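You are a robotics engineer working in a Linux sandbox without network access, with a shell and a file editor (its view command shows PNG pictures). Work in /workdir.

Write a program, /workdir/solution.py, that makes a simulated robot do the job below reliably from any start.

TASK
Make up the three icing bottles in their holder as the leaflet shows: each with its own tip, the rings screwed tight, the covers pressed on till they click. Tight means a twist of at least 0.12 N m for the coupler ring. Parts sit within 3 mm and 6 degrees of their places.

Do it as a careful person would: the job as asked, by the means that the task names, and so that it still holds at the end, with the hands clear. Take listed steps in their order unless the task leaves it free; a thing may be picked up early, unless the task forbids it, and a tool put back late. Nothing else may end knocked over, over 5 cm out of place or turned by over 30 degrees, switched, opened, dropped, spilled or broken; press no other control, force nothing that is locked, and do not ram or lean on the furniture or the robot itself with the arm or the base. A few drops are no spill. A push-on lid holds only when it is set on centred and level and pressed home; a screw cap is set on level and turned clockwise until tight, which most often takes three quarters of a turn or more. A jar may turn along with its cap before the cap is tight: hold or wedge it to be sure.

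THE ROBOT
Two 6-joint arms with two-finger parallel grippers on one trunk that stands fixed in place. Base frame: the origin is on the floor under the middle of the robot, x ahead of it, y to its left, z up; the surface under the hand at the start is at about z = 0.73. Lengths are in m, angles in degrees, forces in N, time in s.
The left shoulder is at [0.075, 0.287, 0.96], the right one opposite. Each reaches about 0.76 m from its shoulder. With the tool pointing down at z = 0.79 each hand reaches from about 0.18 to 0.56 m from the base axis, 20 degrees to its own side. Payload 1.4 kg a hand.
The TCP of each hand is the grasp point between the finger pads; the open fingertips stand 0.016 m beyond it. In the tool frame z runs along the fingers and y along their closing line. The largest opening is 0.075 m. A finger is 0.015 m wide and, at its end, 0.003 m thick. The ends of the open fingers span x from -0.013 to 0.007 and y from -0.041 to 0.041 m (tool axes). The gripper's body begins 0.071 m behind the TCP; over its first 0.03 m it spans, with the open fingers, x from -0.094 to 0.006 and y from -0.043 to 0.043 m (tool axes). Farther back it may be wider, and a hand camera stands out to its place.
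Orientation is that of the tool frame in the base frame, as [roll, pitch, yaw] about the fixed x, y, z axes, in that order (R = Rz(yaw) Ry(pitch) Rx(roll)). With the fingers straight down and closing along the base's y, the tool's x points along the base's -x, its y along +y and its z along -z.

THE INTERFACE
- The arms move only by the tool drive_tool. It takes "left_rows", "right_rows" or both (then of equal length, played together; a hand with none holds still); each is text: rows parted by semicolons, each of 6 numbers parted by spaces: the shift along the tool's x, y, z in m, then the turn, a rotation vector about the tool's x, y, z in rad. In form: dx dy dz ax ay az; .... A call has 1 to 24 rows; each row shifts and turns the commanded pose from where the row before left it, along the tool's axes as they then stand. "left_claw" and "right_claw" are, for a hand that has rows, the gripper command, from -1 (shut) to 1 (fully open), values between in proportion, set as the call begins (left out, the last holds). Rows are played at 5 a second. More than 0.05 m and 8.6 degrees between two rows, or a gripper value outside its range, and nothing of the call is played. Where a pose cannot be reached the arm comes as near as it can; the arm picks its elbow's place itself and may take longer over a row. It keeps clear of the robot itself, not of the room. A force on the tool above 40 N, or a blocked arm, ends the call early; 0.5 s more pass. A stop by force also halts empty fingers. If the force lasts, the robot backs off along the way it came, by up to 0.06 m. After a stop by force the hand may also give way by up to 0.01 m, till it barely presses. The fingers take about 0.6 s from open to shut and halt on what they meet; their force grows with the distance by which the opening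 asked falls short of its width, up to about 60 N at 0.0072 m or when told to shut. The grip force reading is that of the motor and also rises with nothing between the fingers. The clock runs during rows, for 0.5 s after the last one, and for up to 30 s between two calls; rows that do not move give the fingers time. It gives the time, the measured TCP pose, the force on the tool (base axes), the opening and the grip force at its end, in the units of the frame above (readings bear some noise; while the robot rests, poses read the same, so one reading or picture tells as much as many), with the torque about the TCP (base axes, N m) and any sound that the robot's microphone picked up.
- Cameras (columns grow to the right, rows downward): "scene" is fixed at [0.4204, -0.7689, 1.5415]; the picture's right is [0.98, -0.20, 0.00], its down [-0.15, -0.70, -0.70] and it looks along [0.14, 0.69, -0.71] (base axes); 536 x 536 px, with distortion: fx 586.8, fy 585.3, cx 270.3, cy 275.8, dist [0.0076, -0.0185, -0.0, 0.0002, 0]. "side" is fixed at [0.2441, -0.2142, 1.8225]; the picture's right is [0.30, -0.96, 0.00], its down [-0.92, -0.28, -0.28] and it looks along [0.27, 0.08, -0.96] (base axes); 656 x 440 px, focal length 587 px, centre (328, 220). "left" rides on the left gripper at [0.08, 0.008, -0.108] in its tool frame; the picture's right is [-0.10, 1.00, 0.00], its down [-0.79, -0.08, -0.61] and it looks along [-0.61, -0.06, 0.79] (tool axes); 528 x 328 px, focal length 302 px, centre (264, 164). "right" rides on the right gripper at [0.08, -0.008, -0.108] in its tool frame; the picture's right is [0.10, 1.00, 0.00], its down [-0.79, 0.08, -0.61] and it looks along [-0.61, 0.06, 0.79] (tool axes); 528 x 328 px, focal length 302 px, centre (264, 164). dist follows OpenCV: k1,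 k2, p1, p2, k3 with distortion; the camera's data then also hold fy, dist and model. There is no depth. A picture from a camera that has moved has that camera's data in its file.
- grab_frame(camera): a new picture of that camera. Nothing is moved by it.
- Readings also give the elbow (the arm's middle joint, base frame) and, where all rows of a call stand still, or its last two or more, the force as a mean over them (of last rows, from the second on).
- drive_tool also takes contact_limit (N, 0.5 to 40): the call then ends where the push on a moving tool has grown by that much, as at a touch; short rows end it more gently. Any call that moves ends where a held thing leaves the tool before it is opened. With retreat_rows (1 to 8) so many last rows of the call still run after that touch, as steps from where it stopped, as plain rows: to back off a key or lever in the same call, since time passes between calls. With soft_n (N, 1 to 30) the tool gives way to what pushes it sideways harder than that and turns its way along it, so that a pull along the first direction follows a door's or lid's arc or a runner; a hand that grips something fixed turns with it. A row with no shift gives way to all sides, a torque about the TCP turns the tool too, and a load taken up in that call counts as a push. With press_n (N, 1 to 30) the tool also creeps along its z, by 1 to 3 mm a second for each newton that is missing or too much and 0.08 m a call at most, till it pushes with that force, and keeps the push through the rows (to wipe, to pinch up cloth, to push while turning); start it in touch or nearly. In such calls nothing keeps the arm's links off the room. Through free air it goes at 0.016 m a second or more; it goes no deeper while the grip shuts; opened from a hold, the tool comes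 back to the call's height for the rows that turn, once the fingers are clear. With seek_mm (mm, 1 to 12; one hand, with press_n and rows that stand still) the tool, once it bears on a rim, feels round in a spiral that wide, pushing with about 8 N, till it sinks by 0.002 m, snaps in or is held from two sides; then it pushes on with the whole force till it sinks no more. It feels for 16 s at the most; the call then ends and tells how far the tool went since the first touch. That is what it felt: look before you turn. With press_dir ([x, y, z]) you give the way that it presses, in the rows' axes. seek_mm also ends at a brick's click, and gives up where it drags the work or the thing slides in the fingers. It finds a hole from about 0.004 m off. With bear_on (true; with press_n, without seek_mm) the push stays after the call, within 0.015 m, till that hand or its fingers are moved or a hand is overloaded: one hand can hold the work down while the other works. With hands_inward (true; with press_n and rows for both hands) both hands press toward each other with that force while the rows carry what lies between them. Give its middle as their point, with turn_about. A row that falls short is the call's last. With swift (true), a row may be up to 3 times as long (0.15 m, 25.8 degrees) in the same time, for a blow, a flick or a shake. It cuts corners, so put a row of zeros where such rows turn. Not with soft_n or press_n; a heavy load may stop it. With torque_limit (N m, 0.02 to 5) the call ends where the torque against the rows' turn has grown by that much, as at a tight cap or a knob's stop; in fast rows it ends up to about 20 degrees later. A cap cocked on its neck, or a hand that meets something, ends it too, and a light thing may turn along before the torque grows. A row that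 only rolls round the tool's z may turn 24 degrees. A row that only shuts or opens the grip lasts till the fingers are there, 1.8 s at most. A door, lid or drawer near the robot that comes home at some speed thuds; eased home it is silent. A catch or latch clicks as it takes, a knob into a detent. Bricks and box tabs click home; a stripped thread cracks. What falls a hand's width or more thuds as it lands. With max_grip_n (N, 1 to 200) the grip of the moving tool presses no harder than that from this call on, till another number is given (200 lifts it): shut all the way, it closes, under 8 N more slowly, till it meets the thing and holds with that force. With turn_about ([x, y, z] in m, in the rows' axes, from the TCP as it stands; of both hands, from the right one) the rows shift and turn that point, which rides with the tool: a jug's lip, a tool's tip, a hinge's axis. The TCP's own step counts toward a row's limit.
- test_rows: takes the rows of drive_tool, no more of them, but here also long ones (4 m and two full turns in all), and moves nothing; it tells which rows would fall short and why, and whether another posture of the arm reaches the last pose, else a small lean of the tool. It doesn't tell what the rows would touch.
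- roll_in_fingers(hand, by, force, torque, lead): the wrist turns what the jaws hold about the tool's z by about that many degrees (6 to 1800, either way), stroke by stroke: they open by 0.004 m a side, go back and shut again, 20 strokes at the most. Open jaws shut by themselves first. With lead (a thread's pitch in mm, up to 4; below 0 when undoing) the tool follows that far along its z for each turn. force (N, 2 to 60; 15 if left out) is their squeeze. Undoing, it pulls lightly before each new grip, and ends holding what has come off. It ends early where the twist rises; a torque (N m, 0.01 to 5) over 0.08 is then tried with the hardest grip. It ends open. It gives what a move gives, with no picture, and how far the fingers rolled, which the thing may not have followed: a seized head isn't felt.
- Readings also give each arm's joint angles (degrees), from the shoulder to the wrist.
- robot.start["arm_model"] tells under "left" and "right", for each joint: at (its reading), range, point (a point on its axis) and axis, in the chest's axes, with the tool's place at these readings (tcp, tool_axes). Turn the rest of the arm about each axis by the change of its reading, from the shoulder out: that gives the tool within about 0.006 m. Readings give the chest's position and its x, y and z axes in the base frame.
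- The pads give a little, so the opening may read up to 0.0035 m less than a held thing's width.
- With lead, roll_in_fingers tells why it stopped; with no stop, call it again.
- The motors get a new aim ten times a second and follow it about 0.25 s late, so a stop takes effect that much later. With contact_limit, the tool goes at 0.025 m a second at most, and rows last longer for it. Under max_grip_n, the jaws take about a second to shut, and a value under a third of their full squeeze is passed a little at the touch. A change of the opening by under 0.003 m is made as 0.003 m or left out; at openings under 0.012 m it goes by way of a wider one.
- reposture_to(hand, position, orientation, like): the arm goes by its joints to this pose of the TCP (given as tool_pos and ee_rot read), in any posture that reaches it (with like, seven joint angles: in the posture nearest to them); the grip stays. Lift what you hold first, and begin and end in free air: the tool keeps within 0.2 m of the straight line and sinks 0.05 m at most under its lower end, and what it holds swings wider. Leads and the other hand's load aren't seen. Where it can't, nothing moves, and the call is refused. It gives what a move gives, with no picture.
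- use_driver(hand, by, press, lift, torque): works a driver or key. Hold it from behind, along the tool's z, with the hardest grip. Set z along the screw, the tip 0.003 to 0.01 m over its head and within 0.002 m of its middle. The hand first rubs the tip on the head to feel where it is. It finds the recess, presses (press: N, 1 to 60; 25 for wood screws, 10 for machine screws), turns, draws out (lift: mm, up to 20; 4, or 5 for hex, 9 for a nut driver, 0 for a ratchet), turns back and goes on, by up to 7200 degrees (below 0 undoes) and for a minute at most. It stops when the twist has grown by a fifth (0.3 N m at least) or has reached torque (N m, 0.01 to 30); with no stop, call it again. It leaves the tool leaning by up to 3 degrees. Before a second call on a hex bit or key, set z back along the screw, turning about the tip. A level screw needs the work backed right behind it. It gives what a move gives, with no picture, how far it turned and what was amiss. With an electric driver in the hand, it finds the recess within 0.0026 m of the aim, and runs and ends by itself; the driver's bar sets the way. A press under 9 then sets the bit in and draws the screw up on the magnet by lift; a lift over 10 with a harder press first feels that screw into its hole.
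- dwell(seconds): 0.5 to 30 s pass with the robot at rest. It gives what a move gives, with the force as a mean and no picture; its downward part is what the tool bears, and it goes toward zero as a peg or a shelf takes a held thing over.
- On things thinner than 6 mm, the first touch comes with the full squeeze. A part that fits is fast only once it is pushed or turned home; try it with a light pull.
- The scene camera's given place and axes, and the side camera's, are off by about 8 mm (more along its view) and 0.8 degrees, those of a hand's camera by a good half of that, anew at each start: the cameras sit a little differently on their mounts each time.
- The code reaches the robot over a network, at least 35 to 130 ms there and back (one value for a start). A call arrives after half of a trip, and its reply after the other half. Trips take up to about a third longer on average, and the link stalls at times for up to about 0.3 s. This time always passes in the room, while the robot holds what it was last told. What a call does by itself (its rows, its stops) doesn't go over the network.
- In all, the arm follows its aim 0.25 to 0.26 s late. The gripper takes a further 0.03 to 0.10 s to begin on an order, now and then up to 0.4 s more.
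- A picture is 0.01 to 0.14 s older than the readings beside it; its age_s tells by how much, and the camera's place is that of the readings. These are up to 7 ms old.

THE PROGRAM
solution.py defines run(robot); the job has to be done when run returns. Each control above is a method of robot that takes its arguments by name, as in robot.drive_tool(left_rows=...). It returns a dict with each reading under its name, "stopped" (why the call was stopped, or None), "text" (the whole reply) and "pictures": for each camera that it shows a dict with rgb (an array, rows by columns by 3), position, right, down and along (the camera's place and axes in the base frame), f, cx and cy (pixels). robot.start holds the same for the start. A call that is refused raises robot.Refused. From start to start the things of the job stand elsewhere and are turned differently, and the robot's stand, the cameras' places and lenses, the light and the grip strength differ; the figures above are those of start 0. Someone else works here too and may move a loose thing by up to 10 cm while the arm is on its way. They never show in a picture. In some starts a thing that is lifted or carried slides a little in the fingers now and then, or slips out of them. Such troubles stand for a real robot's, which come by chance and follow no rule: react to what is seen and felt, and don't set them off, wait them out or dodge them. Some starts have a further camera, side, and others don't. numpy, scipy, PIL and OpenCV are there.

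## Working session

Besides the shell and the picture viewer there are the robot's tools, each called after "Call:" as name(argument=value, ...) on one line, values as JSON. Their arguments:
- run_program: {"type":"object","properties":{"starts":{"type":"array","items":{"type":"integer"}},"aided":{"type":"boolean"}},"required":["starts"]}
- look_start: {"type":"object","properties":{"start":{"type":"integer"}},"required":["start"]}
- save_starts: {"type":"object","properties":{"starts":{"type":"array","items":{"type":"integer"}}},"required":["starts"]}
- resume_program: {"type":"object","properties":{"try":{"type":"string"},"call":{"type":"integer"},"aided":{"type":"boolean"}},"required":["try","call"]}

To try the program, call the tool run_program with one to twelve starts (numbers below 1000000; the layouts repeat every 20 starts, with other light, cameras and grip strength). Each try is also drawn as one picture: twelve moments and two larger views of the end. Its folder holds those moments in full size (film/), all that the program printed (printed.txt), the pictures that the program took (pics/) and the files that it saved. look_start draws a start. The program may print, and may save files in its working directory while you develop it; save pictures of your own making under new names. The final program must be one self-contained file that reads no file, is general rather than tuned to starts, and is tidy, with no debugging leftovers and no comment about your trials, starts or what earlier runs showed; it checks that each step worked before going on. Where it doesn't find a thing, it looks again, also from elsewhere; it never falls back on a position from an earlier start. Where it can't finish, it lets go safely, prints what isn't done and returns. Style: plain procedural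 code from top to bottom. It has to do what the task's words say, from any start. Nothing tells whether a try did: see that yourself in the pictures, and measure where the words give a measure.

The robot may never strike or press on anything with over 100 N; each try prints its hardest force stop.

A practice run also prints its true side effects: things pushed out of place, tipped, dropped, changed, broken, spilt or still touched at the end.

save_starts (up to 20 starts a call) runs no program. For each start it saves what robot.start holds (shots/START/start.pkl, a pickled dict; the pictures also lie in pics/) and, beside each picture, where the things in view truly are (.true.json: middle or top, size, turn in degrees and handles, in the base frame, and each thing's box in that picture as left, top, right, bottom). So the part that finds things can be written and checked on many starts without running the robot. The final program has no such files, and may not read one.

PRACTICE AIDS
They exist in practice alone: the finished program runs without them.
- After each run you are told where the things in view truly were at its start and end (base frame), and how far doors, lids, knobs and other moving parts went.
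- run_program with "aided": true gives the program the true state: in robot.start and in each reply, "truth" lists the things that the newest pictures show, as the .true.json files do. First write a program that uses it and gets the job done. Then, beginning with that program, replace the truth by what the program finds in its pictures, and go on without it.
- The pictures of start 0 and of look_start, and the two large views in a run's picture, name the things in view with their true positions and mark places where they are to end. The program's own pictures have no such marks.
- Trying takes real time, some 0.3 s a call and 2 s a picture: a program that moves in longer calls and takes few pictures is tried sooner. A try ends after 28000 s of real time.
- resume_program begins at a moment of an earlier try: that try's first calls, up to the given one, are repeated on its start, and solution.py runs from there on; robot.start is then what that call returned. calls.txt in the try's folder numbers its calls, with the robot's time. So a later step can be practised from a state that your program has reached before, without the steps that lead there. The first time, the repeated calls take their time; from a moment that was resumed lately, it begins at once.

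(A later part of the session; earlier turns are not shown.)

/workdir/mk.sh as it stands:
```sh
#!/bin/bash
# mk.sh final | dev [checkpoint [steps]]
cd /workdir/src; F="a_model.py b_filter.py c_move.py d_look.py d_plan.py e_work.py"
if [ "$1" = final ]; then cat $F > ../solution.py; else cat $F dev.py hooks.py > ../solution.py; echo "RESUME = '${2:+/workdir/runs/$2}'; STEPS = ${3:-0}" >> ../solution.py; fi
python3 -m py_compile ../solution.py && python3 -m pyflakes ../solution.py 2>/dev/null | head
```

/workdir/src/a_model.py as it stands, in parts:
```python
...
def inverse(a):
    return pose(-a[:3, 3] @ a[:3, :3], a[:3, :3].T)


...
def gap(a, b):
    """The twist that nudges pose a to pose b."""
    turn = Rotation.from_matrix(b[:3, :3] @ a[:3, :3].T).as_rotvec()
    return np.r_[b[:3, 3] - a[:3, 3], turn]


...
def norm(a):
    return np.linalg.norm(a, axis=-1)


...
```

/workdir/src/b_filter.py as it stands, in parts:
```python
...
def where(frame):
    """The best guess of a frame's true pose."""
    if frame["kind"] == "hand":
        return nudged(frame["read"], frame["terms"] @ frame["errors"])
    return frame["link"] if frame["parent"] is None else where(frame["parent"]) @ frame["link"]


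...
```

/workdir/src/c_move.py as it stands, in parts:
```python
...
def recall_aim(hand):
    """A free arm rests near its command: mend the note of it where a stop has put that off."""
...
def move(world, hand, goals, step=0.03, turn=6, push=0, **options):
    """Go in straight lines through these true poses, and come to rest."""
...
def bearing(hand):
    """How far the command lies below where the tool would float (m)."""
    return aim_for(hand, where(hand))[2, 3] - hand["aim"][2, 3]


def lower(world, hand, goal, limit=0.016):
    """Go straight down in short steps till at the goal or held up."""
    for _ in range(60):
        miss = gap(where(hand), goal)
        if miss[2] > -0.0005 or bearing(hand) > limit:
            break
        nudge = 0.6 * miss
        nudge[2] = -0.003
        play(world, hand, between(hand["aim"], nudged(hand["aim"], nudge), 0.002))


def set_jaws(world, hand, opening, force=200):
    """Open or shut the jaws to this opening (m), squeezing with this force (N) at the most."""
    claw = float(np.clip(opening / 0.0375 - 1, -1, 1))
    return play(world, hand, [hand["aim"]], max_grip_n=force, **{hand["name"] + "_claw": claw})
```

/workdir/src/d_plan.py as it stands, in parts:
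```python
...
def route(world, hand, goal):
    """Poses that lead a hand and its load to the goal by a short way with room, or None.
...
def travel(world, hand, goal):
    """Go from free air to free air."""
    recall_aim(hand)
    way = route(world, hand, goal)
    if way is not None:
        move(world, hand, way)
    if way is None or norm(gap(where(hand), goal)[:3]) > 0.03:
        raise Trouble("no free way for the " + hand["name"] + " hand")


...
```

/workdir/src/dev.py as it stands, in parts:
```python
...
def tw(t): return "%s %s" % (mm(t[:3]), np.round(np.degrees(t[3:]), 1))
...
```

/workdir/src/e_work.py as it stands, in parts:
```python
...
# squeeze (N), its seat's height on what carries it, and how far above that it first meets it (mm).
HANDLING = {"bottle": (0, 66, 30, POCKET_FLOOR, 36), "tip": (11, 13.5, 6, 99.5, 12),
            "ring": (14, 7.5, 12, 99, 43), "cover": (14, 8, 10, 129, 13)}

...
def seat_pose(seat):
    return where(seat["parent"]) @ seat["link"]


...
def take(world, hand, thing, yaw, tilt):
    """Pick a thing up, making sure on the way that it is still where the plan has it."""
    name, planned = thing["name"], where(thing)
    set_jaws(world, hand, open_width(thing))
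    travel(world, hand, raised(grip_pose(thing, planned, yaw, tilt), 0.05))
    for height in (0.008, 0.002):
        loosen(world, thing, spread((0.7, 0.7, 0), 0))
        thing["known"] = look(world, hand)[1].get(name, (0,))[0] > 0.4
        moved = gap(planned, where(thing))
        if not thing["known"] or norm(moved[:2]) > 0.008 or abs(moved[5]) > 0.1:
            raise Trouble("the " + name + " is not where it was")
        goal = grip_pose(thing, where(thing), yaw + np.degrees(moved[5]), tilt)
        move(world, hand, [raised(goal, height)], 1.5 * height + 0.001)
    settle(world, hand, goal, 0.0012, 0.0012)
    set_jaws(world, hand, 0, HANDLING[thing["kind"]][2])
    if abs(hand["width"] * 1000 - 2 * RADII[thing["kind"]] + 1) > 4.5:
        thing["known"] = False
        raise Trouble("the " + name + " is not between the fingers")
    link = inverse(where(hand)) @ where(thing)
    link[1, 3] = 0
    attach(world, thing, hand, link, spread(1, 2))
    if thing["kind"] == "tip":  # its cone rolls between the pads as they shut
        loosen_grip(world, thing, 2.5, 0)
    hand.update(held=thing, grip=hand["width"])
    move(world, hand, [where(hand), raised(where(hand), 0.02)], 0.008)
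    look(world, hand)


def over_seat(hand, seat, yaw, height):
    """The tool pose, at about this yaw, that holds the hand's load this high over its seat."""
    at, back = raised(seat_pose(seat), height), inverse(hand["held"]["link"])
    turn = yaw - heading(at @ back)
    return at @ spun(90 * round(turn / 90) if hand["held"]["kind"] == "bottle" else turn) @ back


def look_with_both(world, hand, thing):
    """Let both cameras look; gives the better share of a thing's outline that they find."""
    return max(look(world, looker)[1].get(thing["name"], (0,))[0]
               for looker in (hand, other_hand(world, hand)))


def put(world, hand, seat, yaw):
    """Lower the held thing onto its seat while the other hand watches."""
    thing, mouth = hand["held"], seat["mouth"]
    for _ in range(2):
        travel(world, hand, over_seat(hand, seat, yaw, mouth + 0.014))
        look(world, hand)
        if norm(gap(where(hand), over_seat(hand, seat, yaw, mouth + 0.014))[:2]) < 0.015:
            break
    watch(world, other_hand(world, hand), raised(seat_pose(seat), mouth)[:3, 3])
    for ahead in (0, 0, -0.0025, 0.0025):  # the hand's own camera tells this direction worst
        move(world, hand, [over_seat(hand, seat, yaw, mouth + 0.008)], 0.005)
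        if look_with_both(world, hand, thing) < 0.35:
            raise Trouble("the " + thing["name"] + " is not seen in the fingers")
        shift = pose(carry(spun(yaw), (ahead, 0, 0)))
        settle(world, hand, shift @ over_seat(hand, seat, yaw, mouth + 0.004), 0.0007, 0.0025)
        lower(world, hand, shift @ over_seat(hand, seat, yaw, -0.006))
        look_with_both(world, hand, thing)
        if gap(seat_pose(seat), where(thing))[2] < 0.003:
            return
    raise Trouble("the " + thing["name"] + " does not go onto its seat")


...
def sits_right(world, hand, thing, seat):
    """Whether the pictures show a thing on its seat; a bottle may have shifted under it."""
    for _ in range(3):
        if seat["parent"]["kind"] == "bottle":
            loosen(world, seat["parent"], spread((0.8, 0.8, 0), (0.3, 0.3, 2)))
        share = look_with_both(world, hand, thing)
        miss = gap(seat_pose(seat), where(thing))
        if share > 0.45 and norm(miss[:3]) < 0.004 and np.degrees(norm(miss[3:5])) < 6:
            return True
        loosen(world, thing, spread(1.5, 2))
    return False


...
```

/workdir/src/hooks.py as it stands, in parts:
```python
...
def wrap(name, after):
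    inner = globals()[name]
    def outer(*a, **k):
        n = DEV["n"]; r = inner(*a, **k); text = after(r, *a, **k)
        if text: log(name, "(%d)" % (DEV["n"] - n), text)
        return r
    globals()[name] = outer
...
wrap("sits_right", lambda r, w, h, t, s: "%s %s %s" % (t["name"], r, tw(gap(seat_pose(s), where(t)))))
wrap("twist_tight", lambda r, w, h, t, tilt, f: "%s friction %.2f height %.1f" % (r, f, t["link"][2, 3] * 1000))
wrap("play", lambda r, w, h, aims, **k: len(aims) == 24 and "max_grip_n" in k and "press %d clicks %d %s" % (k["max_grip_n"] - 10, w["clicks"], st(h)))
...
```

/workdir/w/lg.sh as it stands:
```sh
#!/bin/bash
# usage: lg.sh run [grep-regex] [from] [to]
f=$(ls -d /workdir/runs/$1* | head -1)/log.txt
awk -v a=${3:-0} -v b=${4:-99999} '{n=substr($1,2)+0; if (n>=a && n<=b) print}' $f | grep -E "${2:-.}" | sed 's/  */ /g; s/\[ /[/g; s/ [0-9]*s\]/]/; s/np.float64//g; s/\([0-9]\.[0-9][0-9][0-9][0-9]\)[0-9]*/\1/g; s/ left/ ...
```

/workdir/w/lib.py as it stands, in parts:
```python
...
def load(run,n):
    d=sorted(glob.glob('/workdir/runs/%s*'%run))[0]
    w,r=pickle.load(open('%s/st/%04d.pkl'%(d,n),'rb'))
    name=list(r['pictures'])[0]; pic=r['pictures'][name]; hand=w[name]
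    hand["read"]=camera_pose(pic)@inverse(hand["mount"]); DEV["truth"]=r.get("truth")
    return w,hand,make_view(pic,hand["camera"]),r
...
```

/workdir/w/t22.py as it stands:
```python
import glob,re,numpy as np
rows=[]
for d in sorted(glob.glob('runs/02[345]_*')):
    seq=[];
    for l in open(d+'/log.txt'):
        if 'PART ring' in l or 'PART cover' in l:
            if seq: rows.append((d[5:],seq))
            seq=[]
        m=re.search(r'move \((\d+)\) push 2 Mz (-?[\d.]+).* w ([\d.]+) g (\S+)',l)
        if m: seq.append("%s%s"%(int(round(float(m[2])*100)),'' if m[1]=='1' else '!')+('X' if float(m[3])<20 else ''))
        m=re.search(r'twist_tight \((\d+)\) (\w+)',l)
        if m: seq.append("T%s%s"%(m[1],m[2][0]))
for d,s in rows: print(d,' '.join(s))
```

```bash
cd /workdir && python3 - <<'E'
import re
def sub(f,a,b):
    s=open(f).read(); assert s.count(a)==1,(f,a,s.count(a)); open(f,'w').write(s.replace(a,b))
sub('src/c_move.py','''def lower(world, hand, goal, limit=0.016):
    """Go straight down in short steps till at the goal or held up."""
    for _ in range(60):
        miss = gap(where(hand), goal)
        if miss[2] > -0.0005 or bearing(hand) > limit:
            break
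        nudge = 0.6 * miss
        nudge[2] = -0.003
''','''def lower(world, hand, goal):
    """Go straight down in short steps till at the goal or held up."""
    for _ in range(60):
        miss = gap(where(hand), goal)
        if miss[2] > -0.0008 or bearing(hand) > 0.016:
            break
        nudge = 0.6 * miss
        nudge[2] = np.clip(nudge[2], -0.003, -0.001)
''')
sub('src/d_plan.py','''    """Go from free air to free air."""
    recall_aim(hand)
    way = route(world, hand, goal)
    if way is not None:
        move(world, hand, way)
''','''    """Go from free air to free air, more slowly with a load."""
    recall_aim(hand)
    way = route(world, hand, goal)
    if way is not None:
        move(world, hand, way, *((0.015, 4) if hand["held"] else ()))
''')
sub('src/e_work.py','''"tip": (11, 13.5, 6, 99.5, 12),
            "ring": (14, 7.5, 12, 99, 43), "cover": (14, 8, 10, 129, 13)}''','''"tip": (11, 13.5, 15, 99.5, 12),
            "ring": (14, 7.5, 15, 98.5, 43), "cover": (14, 8, 15, 129, 13)}''')
sub('src/e_work.py','''    set_jaws(world, hand, 0, HANDLING[thing["kind"]][2])
''','''    for force in (6, HANDLING[thing["kind"]][2]):
        set_jaws(world, hand, 0, force)
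''')
sub('src/e_work.py','''def put(world, hand, seat, yaw):
    """Lower the held thing onto its seat while the other hand watches."""
''','''def is_on(thing, seat, distance, lean):
    """Whether a thing is within a distance (m) and a lean (degrees) of a seat."""
    miss = gap(seat_pose(seat), where(thing))
    return norm(miss[:3]) < distance and np.degrees(norm(miss[3:5])) < lean


def put(world, hand, seat, yaw):
    """Lower the held thing onto its seat, without pressing it, while the other hand watches."""
''')
sub('src/e_work.py','''over_seat(hand, seat, yaw, -0.006))
        look_with_both(world, hand, thing)
        if gap(seat_pose(seat), where(thing))[2] < 0.003:
''','''over_seat(hand, seat, yaw, 0))
        look_with_both(world, hand, thing)
        if is_on(thing, seat, 0.005, 8):
''')
sub('src/e_work.py','''        share = look_with_both(world, hand, thing)
        miss = gap(seat_pose(seat), where(thing))
        if share > 0.45 and norm(miss[:3]) < 0.004 and np.degrees(norm(miss[3:5])) < 6:
''','''        if look_with_both(world, hand, thing) > 0.45 and is_on(thing, seat, 0.004, 6):
''')
E
python3 - <<'E'
import numpy as np
from scipy.spatial.transform import Rotation as R
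# rotvec xy norm against true lean when yaw is large
for yaw in (0,60,120,170):
    r=R.from_euler('x',5,degrees=True)*R.from_euler('z',yaw,degrees=True); print(yaw,np.degrees(np.linalg.norm(r.as_rotvec()[:2])))
E
```

```text
0 5.0
60 5.23586132355528
120 6.04533397139652
170 7.443984678313161
```

```bash
cd /workdir && python3 - <<'E'
def sub(f,a,b):
    s=open(f).read(); assert s.count(a)==1,(f,a,s.count(a)); open(f,'w').write(s.replace(a,b))
sub('src/e_work.py','''    miss = gap(seat_pose(seat), where(thing))
    return norm(miss[:3]) < distance and np.degrees(norm(miss[3:5])) < lean
''','''    local = inverse(seat_pose(seat)) @ where(thing)
    return norm(local[:3, 3]) < distance and local[2, 2] > np.cos(np.radians(lean))
''')
sub('src/hooks.py','''wrap("twist_tight"''','''wrap("is_on", lambda r, t, s, d, l: d > 0.0045 and "%s %s %s" % (t["name"], r, tw(gap(seat_pose(s), where(t)))))
wrap("twist_tight"''')
E
./mk.sh dev
```

```text
(no output)
```

Call:
run_program(starts=[321,212,400,401,402,403,404,405,406,407,408,409], aided=true)

```text
start 321: the program ran to its end; ended at 1780 s after 1025 calls; force stops 0; side effects: none; picture: runs/036_start321/film.png
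truly, at the start (base frame, m): marble bottle holder middle [0.532, 0.035, 0.761], turned -90.0 degrees; pink icing bottle middle [0.582, 0.335, 0.793], turned -84.0 degrees; gold piping tip middle [0.597, -0.15, 0.759], turned -90.0 degrees; green icing bottle middle [0.542, 0.235, 0.793], turned -99.0 degrees; silver piping tip middle [0.447, -0.15, 0.759], turned -90.0 degrees; yellow icing bottle middle [0.472, 0.335, 0.793], turned -76.0 degrees; black piping tip middle [0.522, -0.15, 0.759], turned -90.0 degrees; coupler ring middle [0.447, -0.22, 0.746], turned 180.0 degrees; tip cover middle [0.447, -0.285, 0.748], turned 180.0 degrees; coupler ring middle [0.522, -0.22, 0.746], turned 180.0 degrees; tip cover middle [0.522, -0.285, 0.748], turned 180.0 degrees; coupler ring middle [0.597, -0.22, 0.746], turned 180.0 degrees; tip cover middle [0.597, -0.285, 0.748], turned 180.0 degrees; bottle board middle [0.522, 0.035, 0.734], turned -90.0 degrees
truly, at the end (base frame, m): marble bottle holder middle [0.532, 0.034, 0.761], turned -90.0 degrees; pink icing bottle middle [0.533, 0.117, 0.802], turned -91.0 degrees; gold piping tip middle [0.532, 0.117, 0.868], turned -109.0 degrees; green icing bottle middle [0.531, 0.034, 0.802], turned -91.0 degrees; silver piping tip middle [0.531, 0.033, 0.868], turned -72.0 degrees; yellow icing bottle middle [0.53, -0.048, 0.802], turned -90.0 degrees; black piping tip middle [0.53, -0.048, 0.868], turned -89.0 degrees; coupler ring middle [0.533, 0.117, 0.844], turned 85.0 degrees; tip cover middle [0.532, 0.117, 0.885], turned -139.0 degrees; coupler ring middle [0.531, 0.034, 0.844], turned -171.0 degrees; tip cover middle [0.531, 0.033, 0.885], turned -161.0 degrees; coupler ring middle [0.53, -0.048, 0.844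], turned -161.0 degrees; tip cover middle [0.53, -0.048, 0.885], turned -164.0 degrees

start 212: the program ran to its end; ended at 891 s after 482 calls; force stops 0; side effects: none; picture: runs/036_start212/film.png
truly, at the start (base frame, m): marble bottle holder middle [0.532, 0.035, 0.761], turned -90.0 degrees; pink icing bottle middle [0.582, 0.335, 0.793], turned -84.0 degrees; gold piping tip middle [0.597, -0.15, 0.759], turned -90.0 degrees; green icing bottle middle [0.542, 0.235, 0.793], turned -99.0 degrees; silver piping tip middle [0.447, -0.15, 0.759], turned -90.0 degrees; yellow icing bottle middle [0.472, 0.335, 0.793], turned -76.0 degrees; black piping tip middle [0.522, -0.15, 0.759], turned -90.0 degrees; coupler ring middle [0.447, -0.22, 0.746], turned 180.0 degrees; tip cover middle [0.447, -0.285, 0.748], turned 180.0 degrees; coupler ring middle [0.522, -0.22, 0.746], turned 180.0 degrees; tip cover middle [0.522, -0.285, 0.748], turned 180.0 degrees; coupler ring middle [0.597, -0.22, 0.746], turned 180.0 degrees; tip cover middle [0.597, -0.285, 0.748], turned 180.0 degrees; bottle board middle [0.522, 0.035, 0.734], turned -90.0 degrees
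truly, at the end (base frame, m): marble bottle holder middle [0.532, 0.035, 0.761], turned -90.0 degrees; pink icing bottle middle [0.531, 0.117, 0.802], turned -90.0 degrees; gold piping tip middle [0.597, -0.15, 0.759], turned -90.0 degrees; green icing bottle middle [0.532, 0.034, 0.802], turned -91.0 degrees; silver piping tip middle [0.463, -0.094, 0.747], turned -27.0 degrees; yellow icing bottle middle [0.533, -0.048, 0.802], turned -90.0 degrees; black piping tip middle [0.532, -0.048, 0.868], turned -81.0 degrees; coupler ring middle [0.447, -0.22, 0.746], turned 180.0 degrees; tip cover middle [0.447, -0.285, 0.748], turned 180.0 degrees; coupler ring middle [0.522, -0.22, 0.746], turned 180.0 degrees; tip cover middle [0.522, -0.285, 0.748], turned 180.0 degrees; coupler ring middle [0.597, -0.22, 0.746], turned 180.0 degrees; tip cover middle [0.597, -0.285, 0.748], turned 180.0 degrees; bottle board middle [0.522, 0.035, 0.734], turned -90.0 degrees
Stopped: the silver tip is not to be found
Not done: silver tip onto the green bottle, gold tip onto the pink bottle, ring 3 onto the yellow bottle, ring 2 onto the green bottle, ring 1 onto the pink bottle, cover 1 onto the yellow bottle, cover 3 onto the green bottle, cover 2 onto the pink bottle

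start 400: the program ran to its end; ended at 1627 s after 951 calls; force stops 0; side effects: none; picture: runs/036_start400/film.png
truly, at the start (base frame, m): marble bottle holder middle [0.532, 0.035, 0.761], turned -90.0 degrees; pink icing bottle middle [0.582, 0.335, 0.793], turned -84.0 degrees; gold piping tip middle [0.597, -0.15, 0.759], turned -90.0 degrees; green icing bottle middle [0.542, 0.235, 0.793], turned -99.0 degrees; silver piping tip middle [0.447, -0.15, 0.759], turned -90.0 degrees; yellow icing bottle middle [0.472, 0.335, 0.793], turned -76.0 degrees; black piping tip middle [0.522, -0.15, 0.759], turned -90.0 degrees; coupler ring middle [0.447, -0.22, 0.746], turned 180.0 degrees; tip cover middle [0.447, -0.285, 0.748], turned 180.0 degrees; coupler ring middle [0.522, -0.22, 0.746], turned 180.0 degrees; tip cover middle [0.522, -0.285, 0.748], turned 180.0 degrees; coupler ring middle [0.597, -0.22, 0.746], turned 180.0 degrees; tip cover middle [0.597, -0.285, 0.748], turned 180.0 degrees; bottle board middle [0.522, 0.035, 0.734], turned -90.0 degrees
truly, at the end (base frame, m): marble bottle holder middle [0.532, 0.034, 0.761], turned -90.0 degrees; pink icing bottle middle [0.533, 0.116, 0.802], turned -91.0 degrees; gold piping tip middle [0.534, 0.117, 0.868], turned -76.0 degrees; green icing bottle middle [0.533, 0.033, 0.802], turned -92.0 degrees; silver piping tip middle [0.533, 0.033, 0.868], turned -85.0 degrees; yellow icing bottle middle [0.533, -0.048, 0.802], turned -92.0 degrees; black piping tip middle [0.533, -0.048, 0.868], turned -95.0 degrees; coupler ring middle [0.533, 0.116, 0.844], turned -151.0 degrees; tip cover middle [0.534, 0.117, 0.885], turned -172.0 degrees; coupler ring middle [0.533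, 0.033, 0.844], turned -159.0 degrees; tip cover middle [0.533, 0.033, 0.885], turned -147.0 degrees; coupler ring middle [0.533, -0.048, 0.844], turned -169.0 degrees; tip cover middle [0.533, -0.048, 0.885], turned -163.0 degrees; bottle board middle [0.522, 0.035, 0.734], turned -90.0 degrees

start 401: the program ran to its end; ended at 1675 s after 978 calls; force stops 0; side effects: none; picture: runs/036_start401/film.png
truly, at the start (base frame, m): marble bottle holder middle [0.532, 0.035, 0.761], turned -90.0 degrees; pink icing bottle middle [0.582, 0.335, 0.793], turned -84.0 degrees; gold piping tip middle [0.597, -0.15, 0.759], turned -90.0 degrees; green icing bottle middle [0.542, 0.235, 0.793], turned -99.0 degrees; silver piping tip middle [0.447, -0.15, 0.759], turned -90.0 degrees; yellow icing bottle middle [0.472, 0.335, 0.793], turned -76.0 degrees; black piping tip middle [0.522, -0.15, 0.759], turned -90.0 degrees; coupler ring middle [0.447, -0.22, 0.746], turned 180.0 degrees; tip cover middle [0.447, -0.285, 0.748], turned 180.0 degrees; coupler ring middle [0.522, -0.22, 0.746], turned 180.0 degrees; tip cover middle [0.522, -0.285, 0.748], turned 180.0 degrees; coupler ring middle [0.597, -0.22, 0.746], turned 180.0 degrees; tip cover middle [0.597, -0.285, 0.748], turned 180.0 degrees; bottle board middle [0.522, 0.035, 0.734], turned -90.0 degrees
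truly, at the end (base frame, m): marble bottle holder middle [0.532, 0.034, 0.761], turned -90.0 degrees; pink icing bottle middle [0.533, 0.115, 0.802], turned -91.0 degrees; gold piping tip middle [0.534, 0.115, 0.868], turned -77.0 degrees; green icing bottle middle [0.533, 0.034, 0.802], turned -92.0 degrees; silver piping tip middle [0.533, 0.035, 0.868], turned -45.0 degrees; yellow icing bottle middle [0.532, -0.047, 0.802], turned -91.0 degrees; black piping tip middle [0.533, -0.046, 0.868], turned -70.0 degrees; coupler ring middle [0.533, 0.115, 0.844], turned 153.0 degrees; tip cover middle [0.534, 0.115, 0.885], turned -139.0 degrees; coupler ring middle [0.533, 0.034, 0.844], turned -170.0 degrees; tip cover middle [0.533, 0.035, 0.885], turned -150.0 degrees; coupler ring middle [0.532, -0.047, 0.844], turned -161.0 degrees; tip cover middle [0.533, -0.046, 0.885], turned -161.0 degrees; bottle board middle [0.522, 0.035, 0.734], turned -90.0 degrees

start 402: the program ran to its end; ended at 1841 s after 1036 calls; force stops 0; side effects: none; picture: runs/036_start402/film.png
truly, at the start (base frame, m): marble bottle holder middle [0.532, 0.035, 0.761], turned -90.0 degrees; pink icing bottle middle [0.582, 0.335, 0.793], turned -84.0 degrees; gold piping tip middle [0.597, -0.15, 0.759], turned -90.0 degrees; green icing bottle middle [0.542, 0.235, 0.793], turned -99.0 degrees; silver piping tip middle [0.447, -0.15, 0.759], turned -90.0 degrees; yellow icing bottle middle [0.472, 0.335, 0.793], turned -76.0 degrees; black piping tip middle [0.522, -0.15, 0.759], turned -90.0 degrees; coupler ring middle [0.447, -0.22, 0.746], turned 180.0 degrees; tip cover middle [0.447, -0.285, 0.748], turned 180.0 degrees; coupler ring middle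 [0.522, -0.22, 0.746], turned 180.0 degrees; tip cover middle [0.522, -0.285, 0.748], turned 180.0 degrees; coupler ring middle [0.597, -0.22, 0.746], turned 180.0 degrees; tip cover middle [0.597, -0.285, 0.748], turned 180.0 degrees
truly, at the end (base frame, m): marble bottle holder middle [0.532, 0.035, 0.761], turned -90.0 degrees; pink icing bottle middle [0.531, 0.118, 0.802], turned -91.0 degrees; gold piping tip middle [0.531, 0.118, 0.868], turned -81.0 degrees; green icing bottle middle [0.533, 0.034, 0.802], turned -90.0 degrees; silver piping tip middle [0.533, 0.034, 0.868], turned -69.0 degrees; yellow icing bottle middle [0.53, -0.048, 0.802], turned -90.0 degrees; black piping tip middle [0.53, -0.049, 0.868], turned -94.0 degrees; coupler ring middle [0.531, 0.118, 0.844], turned -150.0 degrees; tip cover middle [0.531, 0.118, 0.885], turned -138.0 degrees; coupler ring middle [0.533, 0.034, 0.844], turned -169.0 degrees; tip cover middle [0.533, 0.034, 0.885], turned -150.0 degrees; coupler ring middle [0.53, -0.048, 0.844], turned -163.0 degrees; tip cover middle [0.53, -0.049, 0.885], turned -177.0 degrees

start 403: the program ran to its end; ended at 1635 s after 937 calls; force stops 0; side effects: none; picture: runs/036_start403/film.png
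truly, at the start (base frame, m): marble bottle holder middle [0.532, 0.035, 0.761], turned -90.0 degrees; pink icing bottle middle [0.582, 0.335, 0.793], turned -84.0 degrees; gold piping tip middle [0.597, -0.15, 0.759], turned -90.0 degrees; green icing bottle middle [0.542, 0.235, 0.793], turned -99.0 degrees; silver piping tip middle [0.447, -0.15, 0.759], turned -90.0 degrees; yellow icing bottle middle [0.472, 0.335, 0.793], turned -76.0 degrees; black piping tip middle [0.522, -0.15, 0.759], turned -90.0 degrees; coupler ring middle [0.447, -0.22, 0.746], turned 180.0 degrees; tip cover middle [0.447, -0.285, 0.748], turned 180.0 degrees; coupler ring middle [0.522, -0.22, 0.746], turned 180.0 degrees; tip cover middle [0.522, -0.285, 0.748], turned 180.0 degrees; coupler ring middle [0.597, -0.22, 0.746], turned 180.0 degrees; tip cover middle [0.597, -0.285, 0.748], turned 180.0 degrees; bottle board middle [0.522, 0.035, 0.734], turned -90.0 degrees
truly, at the end (base frame, m): marble bottle holder middle [0.532, 0.035, 0.761], turned -90.0 degrees; pink icing bottle middle [0.533, 0.116, 0.802], turned -92.0 degrees; gold piping tip middle [0.533, 0.117, 0.868], turned -75.0 degrees; green icing bottle middle [0.531, 0.034, 0.802], turned -91.0 degrees; silver piping tip middle [0.531, 0.034, 0.868], turned -73.0 degrees; yellow icing bottle middle [0.532, -0.047, 0.802], turned -92.0 degrees; black piping tip middle [0.532, -0.047, 0.868], turned -89.0 degrees; coupler ring middle [0.533, 0.116, 0.844], turned -151.0 degrees; tip cover middle [0.533, 0.117, 0.885], turned -137.0 degrees; coupler ring middle [0.531, 0.034, 0.844], turned -166.0 degrees; tip cover middle [0.531, 0.034, 0.885], turned -150.0 degrees; coupler ring middle [0.532, -0.047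, 0.844], turned -171.0 degrees; tip cover middle [0.532, -0.047, 0.885], turned -163.0 degrees; bottle board middle [0.522, 0.035, 0.734], turned -90.0 degrees

start 404: the program ran to its end; ended at 1710 s after 939 calls; force stops 0; side effects: none; picture: runs/036_start404/film.png
truly, at the start (base frame, m): marble bottle holder middle [0.532, 0.035, 0.761], turned -90.0 degrees; pink icing bottle middle [0.582, 0.335, 0.793], turned -84.0 degrees; gold piping tip middle [0.597, -0.15, 0.759], turned -90.0 degrees; green icing bottle middle [0.542, 0.235, 0.793], turned -99.0 degrees; silver piping tip middle [0.447, -0.15, 0.759], turned -90.0 degrees; yellow icing bottle middle [0.472, 0.335, 0.793], turned -76.0 degrees; black piping tip middle [0.522, -0.15, 0.759], turned -90.0 degrees; coupler ring middle [0.447, -0.22, 0.746], turned 180.0 degrees; tip cover middle [0.447, -0.285, 0.748], turned 180.0 degrees; coupler ring middle [0.522, -0.22, 0.746], turned 180.0 degrees; tip cover middle [0.522, -0.285, 0.748], turned 180.0 degrees; coupler ring middle [0.597, -0.22, 0.746], turned 180.0 degrees; tip cover middle [0.597, -0.285, 0.748], turned 180.0 degrees; bottle board middle [0.522, 0.035, 0.734], turned -90.0 degrees
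truly, at the end (base frame, m): marble bottle holder middle [0.532, 0.035, 0.761], turned -90.0 degrees; pink icing bottle middle [0.531, 0.117, 0.802], turned -90.0 degrees; gold piping tip middle [0.531, 0.117, 0.868], turned -60.0 degrees; green icing bottle middle [0.531, 0.036, 0.802], turned -90.0 degrees; silver piping tip middle [0.531, 0.035, 0.868], turned -78.0 degrees; yellow icing bottle middle [0.531, -0.049, 0.802], turned -90.0 degrees; black piping tip middle [0.53, -0.049, 0.868], turned -86.0 degrees; coupler ring middle [0.531, 0.117, 0.844], turned -153.0 degrees; tip cover middle [0.531, 0.117, 0.885], turned -140.0 degrees; coupler ring middle [0.531, 0.036, 0.844], turned -166.0 degrees; tip cover middle [0.531, 0.035, 0.885], turned -143.0 degrees; coupler ring middle [0.531, -0.049, 0.844], turned -170.0 degrees; tip cover middle [0.53, -0.049, 0.885], turned -177.0 degrees

start 405: the program ran to its end; ended at 1669 s after 943 calls; force stops 0; side effects: none; picture: runs/036_start405/film.png
truly, at the start (base frame, m): marble bottle holder middle [0.532, 0.035, 0.761], turned -90.0 degrees; pink icing bottle middle [0.582, 0.335, 0.793], turned -84.0 degrees; gold piping tip middle [0.597, -0.15, 0.759], turned -90.0 degrees; green icing bottle middle [0.542, 0.235, 0.793], turned -99.0 degrees; silver piping tip middle [0.447, -0.15, 0.759], turned -90.0 degrees; yellow icing bottle middle [0.472, 0.335, 0.793], turned -76.0 degrees; black piping tip middle [0.522, -0.15, 0.759], turned -90.0 degrees; coupler ring middle [0.447, -0.22, 0.746], turned 180.0 degrees; tip cover middle [0.447, -0.285, 0.748], turned 180.0 degrees; coupler ring middle [0.522, -0.22, 0.746], turned 180.0 degrees; tip cover middle [0.522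, -0.285, 0.748], turned 180.0 degrees; coupler ring middle [0.597, -0.22, 0.746], turned 180.0 degrees; tip cover middle [0.597, -0.285, 0.748], turned 180.0 degrees; bottle board middle [0.522, 0.035, 0.734], turned -90.0 degrees
truly, at the end (base frame, m): marble bottle holder middle [0.532, 0.034, 0.761], turned -90.0 degrees; pink icing bottle middle [0.532, 0.116, 0.802], turned -91.0 degrees; gold piping tip middle [0.532, 0.116, 0.868], turned -70.0 degrees; green icing bottle middle [0.531, 0.035, 0.802], turned -91.0 degrees; silver piping tip middle [0.531, 0.035, 0.868], turned -94.0 degrees; yellow icing bottle middle [0.531, -0.048, 0.802], turned -92.0 degrees; black piping tip middle [0.53, -0.047, 0.868], turned -85.0 degrees; coupler ring middle [0.532, 0.116, 0.844], turned -151.0 degrees; tip cover middle [0.532, 0.116, 0.885], turned -125.0 degrees; coupler ring middle [0.531, 0.035, 0.844], turned -169.0 degrees; tip cover middle [0.531, 0.035, 0.885], turned -148.0 degrees; coupler ring middle [0.531, -0.048, 0.844], turned -171.0 degrees; tip cover middle [0.53, -0.047, 0.885], turned -174.0 degrees; bottle board middle [0.522, 0.035, 0.734], turned -90.0 degrees

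start 406: the program ran to its end; ended at 1684 s after 960 calls; force stops 0; side effects: none; picture: runs/036_start406/film.png
truly, at the start (base frame, m): marble bottle holder middle [0.532, 0.035, 0.761], turned -90.0 degrees; pink icing bottle middle [0.582, 0.335, 0.793], turned -84.0 degrees; gold piping tip middle [0.597, -0.15, 0.759], turned -90.0 degrees; green icing bottle middle [0.542, 0.235, 0.793], turned -99.0 degrees; silver piping tip middle [0.447, -0.15, 0.759], turned -90.0 degrees; yellow icing bottle middle [0.472, 0.335, 0.793], turned -76.0 degrees; black piping tip middle [0.522, -0.15, 0.759], turned -90.0 degrees; coupler ring middle [0.447, -0.22, 0.746], turned 180.0 degrees; tip cover middle [0.447, -0.285, 0.748], turned 180.0 degrees; coupler ring middle [0.522, -0.22, 0.746], turned 180.0 degrees; tip cover middle [0.522, -0.285, 0.748], turned 180.0 degrees; coupler ring middle [0.597, -0.22, 0.746], turned 180.0 degrees; tip cover middle [0.597, -0.285, 0.748], turned 180.0 degrees
truly, at the end (base frame, m): marble bottle holder middle [0.532, 0.035, 0.761], turned -90.0 degrees; pink icing bottle middle [0.532, 0.117, 0.802], turned -91.0 degrees; gold piping tip middle [0.531, 0.118, 0.868], turned -72.0 degrees; green icing bottle middle [0.533, 0.034, 0.802], turned -90.0 degrees; silver piping tip middle [0.533, 0.034, 0.868], turned -49.0 degrees; yellow icing bottle middle [0.532, -0.047, 0.802], turned -91.0 degrees; black piping tip middle [0.532, -0.046, 0.868], turned -80.0 degrees; coupler ring middle [0.532, 0.117, 0.844], turned -151.0 degrees; tip cover middle [0.531, 0.118, 0.885], turned -140.0 degrees; coupler ring middle [0.533, 0.034, 0.844], turned -170.0 degrees; tip cover middle [0.533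, 0.034, 0.885], turned -150.0 degrees; coupler ring middle [0.532, -0.047, 0.844], turned -168.0 degrees; tip cover middle [0.532, -0.046, 0.885], turned -159.0 degrees

start 407: the program ran to its end; ended at 1690 s after 962 calls; force stops 0; side effects: none; picture: runs/036_start407/film.png
truly, at the start (base frame, m): marble bottle holder middle [0.532, 0.035, 0.761], turned -90.0 degrees; pink icing bottle middle [0.582, 0.335, 0.793], turned -84.0 degrees; gold piping tip middle [0.597, -0.15, 0.759], turned -90.0 degrees; green icing bottle middle [0.542, 0.235, 0.793], turned -99.0 degrees; silver piping tip middle [0.447, -0.15, 0.759], turned -90.0 degrees; yellow icing bottle middle [0.472, 0.335, 0.793], turned -76.0 degrees; black piping tip middle [0.522, -0.15, 0.759], turned -90.0 degrees; coupler ring middle [0.447, -0.22, 0.746], turned 180.0 degrees; tip cover middle [0.447, -0.285, 0.748], turned 180.0 degrees; coupler ring middle [0.522, -0.22, 0.746], turned 180.0 degrees; tip cover middle [0.522, -0.285, 0.748], turned 180.0 degrees; coupler ring middle [0.597, -0.22, 0.746], turned 180.0 degrees; tip cover middle [0.597, -0.285, 0.748], turned 180.0 degrees; bottle board middle [0.522, 0.035, 0.734], turned -90.0 degrees
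truly, at the end (base frame, m): marble bottle holder middle [0.532, 0.034, 0.761], turned -90.0 degrees; pink icing bottle middle [0.532, 0.116, 0.802], turned -91.0 degrees; gold piping tip middle [0.533, 0.116, 0.868], turned -103.0 degrees; green icing bottle middle [0.531, 0.036, 0.802], turned -91.0 degrees; silver piping tip middle [0.531, 0.035, 0.868], turned -102.0 degrees; yellow icing bottle middle [0.531, -0.048, 0.802], turned -90.0 degrees; black piping tip middle [0.531, -0.048, 0.868], turned -84.0 degrees; coupler ring middle [0.532, 0.116, 0.844], turned -150.0 degrees; tip cover middle [0.533, 0.116, 0.885], turned -140.0 degrees; coupler ring middle [0.531, 0.036, 0.844], turned -171.0 degrees; tip cover middle [0.531, 0.035, 0.885], turned -158.0 degrees; coupler ring middle [0.531, -0.048, 0.844], turned -172.0 degrees; tip cover middle [0.531, -0.048, 0.885], turned -164.0 degrees; bottle board middle [0.522, 0.035, 0.734], turned -90.0 degrees

start 408: the program ran to its end; ended at 1640 s after 961 calls; force stops 0; side effects: none; picture: runs/036_start408/film.png
truly, at the start (base frame, m): marble bottle holder middle [0.532, 0.035, 0.761], turned -90.0 degrees; pink icing bottle middle [0.582, 0.335, 0.793], turned -84.0 degrees; gold piping tip middle [0.597, -0.15, 0.759], turned -90.0 degrees; green icing bottle middle [0.542, 0.235, 0.793], turned -99.0 degrees; silver piping tip middle [0.447, -0.15, 0.759], turned -90.0 degrees; yellow icing bottle middle [0.472, 0.335, 0.793], turned -76.0 degrees; black piping tip middle [0.522, -0.15, 0.759], turned -90.0 degrees; coupler ring middle [0.447, -0.22, 0.746], turned 180.0 degrees; tip cover middle [0.447, -0.285, 0.748], turned 180.0 degrees; coupler ring middle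 [0.522, -0.22, 0.746], turned 180.0 degrees; tip cover middle [0.522, -0.285, 0.748], turned 180.0 degrees; coupler ring middle [0.597, -0.22, 0.746], turned 180.0 degrees; tip cover middle [0.597, -0.285, 0.748], turned 180.0 degrees; bottle board middle [0.522, 0.035, 0.734], turned -90.0 degrees
truly, at the end (base frame, m): marble bottle holder middle [0.532, 0.035, 0.761], turned -90.0 degrees; pink icing bottle middle [0.533, 0.115, 0.802], turned -90.0 degrees; gold piping tip middle [0.534, 0.115, 0.868], turned -102.0 degrees; green icing bottle middle [0.533, 0.034, 0.802], turned -91.0 degrees; silver piping tip middle [0.533, 0.034, 0.868], turned -66.0 degrees; yellow icing bottle middle [0.532, -0.048, 0.802], turned -91.0 degrees; black piping tip middle [0.531, -0.048, 0.868], turned -89.0 degrees; coupler ring middle [0.533, 0.115, 0.844], turned -150.0 degrees; tip cover middle [0.534, 0.115, 0.885], turned -141.0 degrees; coupler ring middle [0.533, 0.034, 0.844], turned -171.0 degrees; tip cover middle [0.533, 0.034, 0.885], turned -150.0 degrees; coupler ring middle [0.532, -0.048, 0.844], turned -153.0 degrees; tip cover middle [0.531, -0.048, 0.885], turned -161.0 degrees

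start 409: the program ran to its end; ended at 372 s after 270 calls; force stops 0; side effects: none; picture: runs/036_start409/film.png
truly, at the start (base frame, m): marble bottle holder middle [0.532, 0.035, 0.761], turned -90.0 degrees; pink icing bottle middle [0.582, 0.335, 0.793], turned -84.0 degrees; gold piping tip middle [0.597, -0.15, 0.759], turned -90.0 degrees; green icing bottle middle [0.542, 0.235, 0.793], turned -99.0 degrees; silver piping tip middle [0.447, -0.15, 0.759], turned -90.0 degrees; yellow icing bottle middle [0.472, 0.335, 0.793], turned -76.0 degrees; black piping tip middle [0.522, -0.15, 0.759], turned -90.0 degrees; coupler ring middle [0.447, -0.22, 0.746], turned 180.0 degrees; tip cover middle [0.447, -0.285, 0.748], turned 180.0 degrees; coupler ring middle [0.522, -0.22, 0.746], turned 180.0 degrees; tip cover middle [0.522, -0.285, 0.748], turned 180.0 degrees; coupler ring middle [0.597, -0.22, 0.746], turned 180.0 degrees; tip cover middle [0.597, -0.285, 0.748], turned 180.0 degrees
truly, at the end (base frame, m): marble bottle holder middle [0.532, 0.035, 0.761], turned -90.0 degrees; pink icing bottle middle [0.532, 0.117, 0.802], turned -90.0 degrees; gold piping tip middle [0.602, -0.063, 0.759], turned -90.0 degrees; green icing bottle middle [0.531, 0.035, 0.802], turned -90.0 degrees; silver piping tip middle [0.532, 0.034, 0.868], turned -82.0 degrees; yellow icing bottle middle [0.533, -0.048, 0.802], turned -90.0 degrees; black piping tip middle [0.533, -0.048, 0.868], turned -81.0 degrees; coupler ring middle [0.447, -0.22, 0.746], turned 180.0 degrees; tip cover middle [0.447, -0.285, 0.748], turned 180.0 degrees; coupler ring middle [0.522, -0.22, 0.746], turned 180.0 degrees; tip cover middle [0.522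, -0.285, 0.748], turned 180.0 degrees; coupler ring middle [0.597, -0.22, 0.746], turned 180.0 degrees; tip cover middle [0.597, -0.285, 0.748], turned 180.0 degrees; bottle board middle [0.522, 0.035, 0.734], turned -90.0 degrees
Stopped: no hand can take the gold tip to its place
Not done: gold tip onto the pink bottle, ring 2 onto the yellow bottle, ring 3 onto the green bottle, ring 1 onto the pink bottle, cover 3 onto the yellow bottle, cover 2 onto the green bottle, cover 1 onto the pink bottle
```

```bash
cd /workdir; grep -E "TROUBLE|REPLY" runs/036*/log.txt | grep -v "heard: snap'\]$" | sed 's/runs.036_start//; s/.log.txt//' | cut -c1-210 | head -40; echo; W=200 w/lg.sh 036_start212 " est |lower|settle|set_jaws|TROUB|REPLY|PART|plan" 170 240 | grep -v find | head -50; sed -i 's/02\[345\]_/036_/' w/t22.py; python3 w/t22.py
```

```text
212:[239 342s] REPLY drive_tool stopped in row 6 (left hand): the held thing left the tool; the commanded pose is now the measured one ['stopped in row 6 (left hand): the held thing left the tool; the commanded
212:[239 342s] TROUBLE the silver tip slipped out
212:[281 438s] TROUBLE the silver tip is not to be found
212:[321 530s] TROUBLE the silver tip is not to be found
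212:[361 620s] TROUBLE the silver tip is not to be found
212:[401 708s] TROUBLE the silver tip is not to be found
212:[441 797s] TROUBLE the silver tip is not to be found
212:[481 887s] TROUBLE the silver tip is not to be found
321:[314 451s] REPLY drive_tool stopped in row 7 (right hand): the held thing left the tool; the commanded pose is now the measured one ['stopped in row 7 (right hand): the held thing left the tool; the command
321:[314 451s] TROUBLE the ring 2 slipped out
321:[821 1420s] REPLY drive_tool stopped in row 19 (left hand): the torque grew by the amount asked; the commanded pose is now the measured one ['stopped in row 19 (left hand): the torque grew by the amount ask
400:[458 706s] REPLY drive_tool stopped in row 13 (right hand): the torque grew by the amount asked; the commanded pose is now the measured one ['stopped in row 13 (right hand): the torque grew by the amount as
401:[424 664s] REPLY drive_tool stopped in row 21 (right hand): the torque grew by the amount asked; the commanded pose is now the measured one ['stopped in row 21 (right hand): the torque grew by the amount as
401:[633 1048s] TROUBLE the ring 1 is not where it was
401:[784 1339s] REPLY drive_tool stopped in row 21 (left hand): the torque grew by the amount asked; the commanded pose is now the measured one ['stopped in row 21 (left hand): the torque grew by the amount ask
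401:[858 1470s] REPLY drive_tool stopped in row 16 (right hand): the arm was blocked; the commanded pose is now the measured one ['heard: snap', 'stopped in row 16 (right hand): the arm was blocked; the command
402:[523 849s] REPLY drive_tool stopped in row 23 (right hand): the held thing left the tool; the commanded pose is now the measured one ['stopped in row 23 (right hand): the held thing left the tool; the comma
402:[857 1504s] REPLY drive_tool stopped in row 20 (left hand): the torque grew by the amount asked; the commanded pose is now the measured one ['stopped in row 20 (left hand): the torque grew by the amount ask
402:[980 1738s] REPLY drive_tool stopped in row 14 (left hand): the arm was blocked; the commanded pose is now the measured one ['heard: snap', 'stopped in row 14 (left hand): the arm was blocked; the commanded
403:[750 1287s] REPLY drive_tool stopped in row 19 (left hand): the torque grew by the amount asked; the commanded pose is now the measured one ['stopped in row 19 (left hand): the torque grew by the amount ask
405:[449 720s] REPLY drive_tool stopped in row 17 (right hand): the torque grew by the amount asked; the commanded pose is now the measured one ['stopped in row 17 (right hand): the torque grew by the amount as
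405:[760 1331s] REPLY drive_tool stopped in row 20 (left hand): the torque grew by the amount asked; the commanded pose is now the measured one ['stopped in row 20 (left hand): the torque grew by the amount ask
405:[780 1365s] TROUBLE the cover 2 is not where it was
406:[884 1564s] REPLY drive_tool stopped in row 16 (left hand): the arm was blocked; the commanded pose is now the measured one ['heard: snap', 'stopped in row 16 (left hand): the arm was blocked; the commanded
407:[900 1579s] REPLY drive_tool None ["left hand out of reach, approached as far as the arm can: row 1 (row 1: the arm can't take that pose from this posture; short by 0.009 m and 1.0 degrees)"]
407:[901 1580s] TROUBLE no free way for the left hand
408:[956 1631s] REPLY drive_tool stopped in row 17 (left hand): the arm was blocked; the commanded pose is now the measured one ['heard: snap', 'stopped in row 17 (left hand): the arm was blocked; the commanded
409:[265 361s] TROUBLE the gold tip is not where it was
409:[270 372s] TROUBLE no hand can take the gold tip to its place
409:[270 372s] TROUBLE no hand can take the gold tip to its place
409:[270 372s] TROUBLE no hand can take the gold tip to its place
409:[270 372s] TROUBLE no hand can take the gold tip to its place
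409:[270 372s] TROUBLE no hand can take the gold tip to its place
409:[270 372s] TROUBLE no hand can take the gold tip to its place

[172] lower (14) bearing 4.3 L at [531.5 113.8 813.8] yaw -0.5 lean 160.4 miss [0.3 -0.8 -0.1] [-0.1 -0.3 0. ] lag [4. -2.7 3.8] [-0.5 -1. -0.1] F [-1.7, 0.1, -1.6] w 42.4 g 26.7
[173] pb est [531.9 117. 802.4] lean 0.3 true-est [-0.9 0. 0.6] yaw -90.0 tilt 0
[174] pb est [531.6 117. 802.8] lean 0.3 true-est [-0.6 -0. 0.2] yaw -90.0 tilt 0
[178] pb est [531.3 117.1 802.4] lean 0.5 true-est [-0.3 -0.1 -0.4] yaw -90.0 tilt 0
[179] pb est [531.3 117.1 802.3] lean 0.3 true-est [-0.3 -0.1 -0.3] yaw -90.0 tilt 0
[179] PART black tip cp 179
[181] plan_carry (0) black tip ('right', np.int64(25), np.int64(10), np.int64(20))
[184] bt est [521.6 -150.1 759. ] lean 0.0 true-est [0.4 0.1 -0. ] yaw -90.0 tilt 0
[186] bt est [521.3 -150.1 759. ] lean 0.0 true-est [0.7 0.1 0. ] yaw -90.0 tilt 0
[189] settle (2) R at [516.1 -154.4 760.7] yaw 10.0 lean 155.0 miss [0.6 0. 0.4] [0. -0. -0.] lag [-0.3 1.3 -2.5] [-0.2 0.2 -0.2] F [-0.8, -0.5, 0.1] w 48.3 g 0.1
[190] set_jaws (1) R at [517.1 -154.3 759.9] yaw 9.8 lean 154.8 lag [-1.3 1.2 -1.7] [-0.1 0.4 0. ] F [-0.7, -0.3, 0.2] w 23.2 g 6.8
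[191] set_jaws (1) R at [516.9 -154.1 759.7] yaw 9.8 lean 154.8 lag [-1.1 1. -1.6] [-0.1 0.4 0. ] F [-0.1, -0.1, 1.2] w 23.0 g 13.7
[193] bt est [518.1 -151.3 774.6] lean 0.6 true-est [1.9 0.3 -0.6] yaw -90.0 tilt 1
[195] bt est [532.3 -50.2 894.6] lean 0.6 true-est [1.7 0.2 -0.6] yaw -81.0 tilt 1
[198] bt est [533.8 -48.4 889.2] lean 0.4 true-est [2.2 0.4 -1.2] yaw -80.0 tilt 1
[199] bt est [535.1 -47.9 888.3] lean 0.2 true-est [0.9 -0.1 -0.3] yaw -80.0 tilt 1
[208] settle (9) R at [529.6 -53.1 886.4] yaw 19.8 lean 156.3 miss [-0.4 -0.3 -2.3] [-0.4 0.2 0.2] lag [-0. -0.4 -2.2] [-0.2 0.5 0.2] F [-2.7, -1.0, -0.6] w 23.0 g 14.3
[217] lower (9) bearing 3.3 R at [529.2 -53.5 868.8] yaw 19.8 lean 156.5 miss [-0.1 0.1 -0.8] [0. 0.2 0.2] lag [-0.5 0.7 -3.4] [0.4 0.6 0.3] F [-0.5, 0.4, 0.0] w 23.0 g 14.2
[218] bt est [531.6 -47.8 868.1] lean 0.6 true-est [0.4 -0.2 -0.1] yaw -81.0 tilt 0
[219] bt est [531.8 -47.8 867.9] lean 0.4 true-est [0.2 -0.2 0.1] yaw -81.0 tilt 0
[223] bt est [532.6 -47.3 867.5] lean 0.6 true-est [-0.6 -0.7 0.5] yaw -81.0 tilt 0
[224] bt est [532.5 -47.3 867.6] lean 0.4 true-est [-0.5 -0.7 0.4] yaw -81.0 tilt 0
[224] PART silver tip cp 224
[226] plan_carry (0) silver tip ('left', np.int64(30), np.int64(-50), np.int64(-30))
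[229] st est [446.5 -150. 758.9] lean 0.0 true-est [0.5 -0. 0.1] yaw -90.0 tilt 0
[231] st est [446.5 -149.9 758.9] lean 0.0 true-est [0.5 -0.1 0.1] yaw -90.0 tilt 0
[234] settle (2) L at [444.1 -147.8 761. ] yaw -49.9 lean 149.8 miss [-0.8 0. -0.5] [0. 0.2 -0.1] lag [-1.6 -1.8 -2.5] [0.1 0.5 -0.3] F [-0.2, 1.2, -0.4] w 48.3 g 0.2
[235] set_jaws (1) L at [442.9 -148.6 758.5] yaw -50.2 lean 150.3 lag [-0.4 -1. 0.1] [-0.1 -0. 0. ] F [0.5, -0.5, 0.9] w 25.9 g 6.9
[236] set_jaws (1) L at [443.2 -148.4 758.5] yaw -50.1 lean 150.3 lag [-0.7 -1.2 0.1] [-0.1 -0. -0.1] F [0.0, 0.3, -0.9] w 25.7 g 13.9
[238] st est [443.8 -147.8 769.8] lean 0.7 true-est [3.2 -3.2 1.2] yaw -70.0 tilt 2
[239] REPLY drive_tool stopped in row 6 (left hand): the held thing L the tool; the commanded pose is now the measured one ['stopped in row 6 (left hand): the held thing left the tool; the commanded p
[239] TROUBLE the silver tip slipped out
036_start321 0 1 4 5 2 2 3 2 4 3 17 T9T
036_start321 6 6 2 5 3 9 5 0 2 5 8 1 2 22 T8T
036_start321 1 1 7 2 2 2 1 6 2 2 0 1! T22T
036_start400 5 3 8 1 3 3 1 8 2 2 5 6 3 0! T11T
036_start400 5 7 7 8 3 5 2 3 8 1 19 T6T
036_start400 3 0 2 4 1 4 1 1 4 -1 16 T8T
036_start401 4 5 1 4 4 2 2 2 4 2 -2! T14T
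036_start401 5 6 6 2 2 5 4 3 8 7 4 8 2 34 T6T
036_start401 8 4 5 6 5 4 3 2 8 4 -3! T10T
036_start402 4 3 2 3 5 1 3 3 3 -1 5 8 10 10 5 10 9 -2!X T10T
036_start402 3 3 2 6 2 0 0 3 2 5 4 4 7 24 T8T
036_start402 3 4 0 5 1 1 0 4 6 3 -4! T9T
036_start403 -1 5 4 5 3 7 1 0 2 4 27 T6T
036_start403 4 2 5 3 3 4 5 5 4 4 24 T12T
036_start403 1 7 3 2 4 3 4 3 0 4 -1! T12T
036_start404 6 4 0 3 1 1 2 5 5 -1 4 21 T7T
036_start404 2 5 6 3 2 3 5 0 5 8 1 34 T14T
036_start404 0 6 3 7 3 4 4 1 3 4 16 T12T
036_start405 0 5 5 6 0 1 0 4 4 5 4 4! T7T
036_start405 1 4 -1 3 6 7 4 6 6 1 2 15 T15T
036_start405 2 3 2 1 2 4 3 4 3 2 1! T7T
036_start406 1 5 4 2 6 6 0 5 3 3 25 T6T
036_start406 4 2 2 6 3 2 2 4 5 4 4 4 3 22 T8T
036_start406 3 4 2 5 5 2 6 4 4 2 19 T9T
036_start407 6 4 5 4 4 2 3 3 1 2 5 16 T6T
036_start407 3 0 3 1 3 1 3 -1 2 5 5 5 4 21 T9T
036_start407 -1 3 3 3 5 6 1 4 8 1 19 T9T
036_start408 1 2 1 5 4 6 3 4 1 0 40 T6T
036_start408 4 2 3 3 4 2 2 5 -2 2 2 1 5 29 T8T
036_start408 1 3 4 3 3 1 1 5 0 6 23 T9T
```

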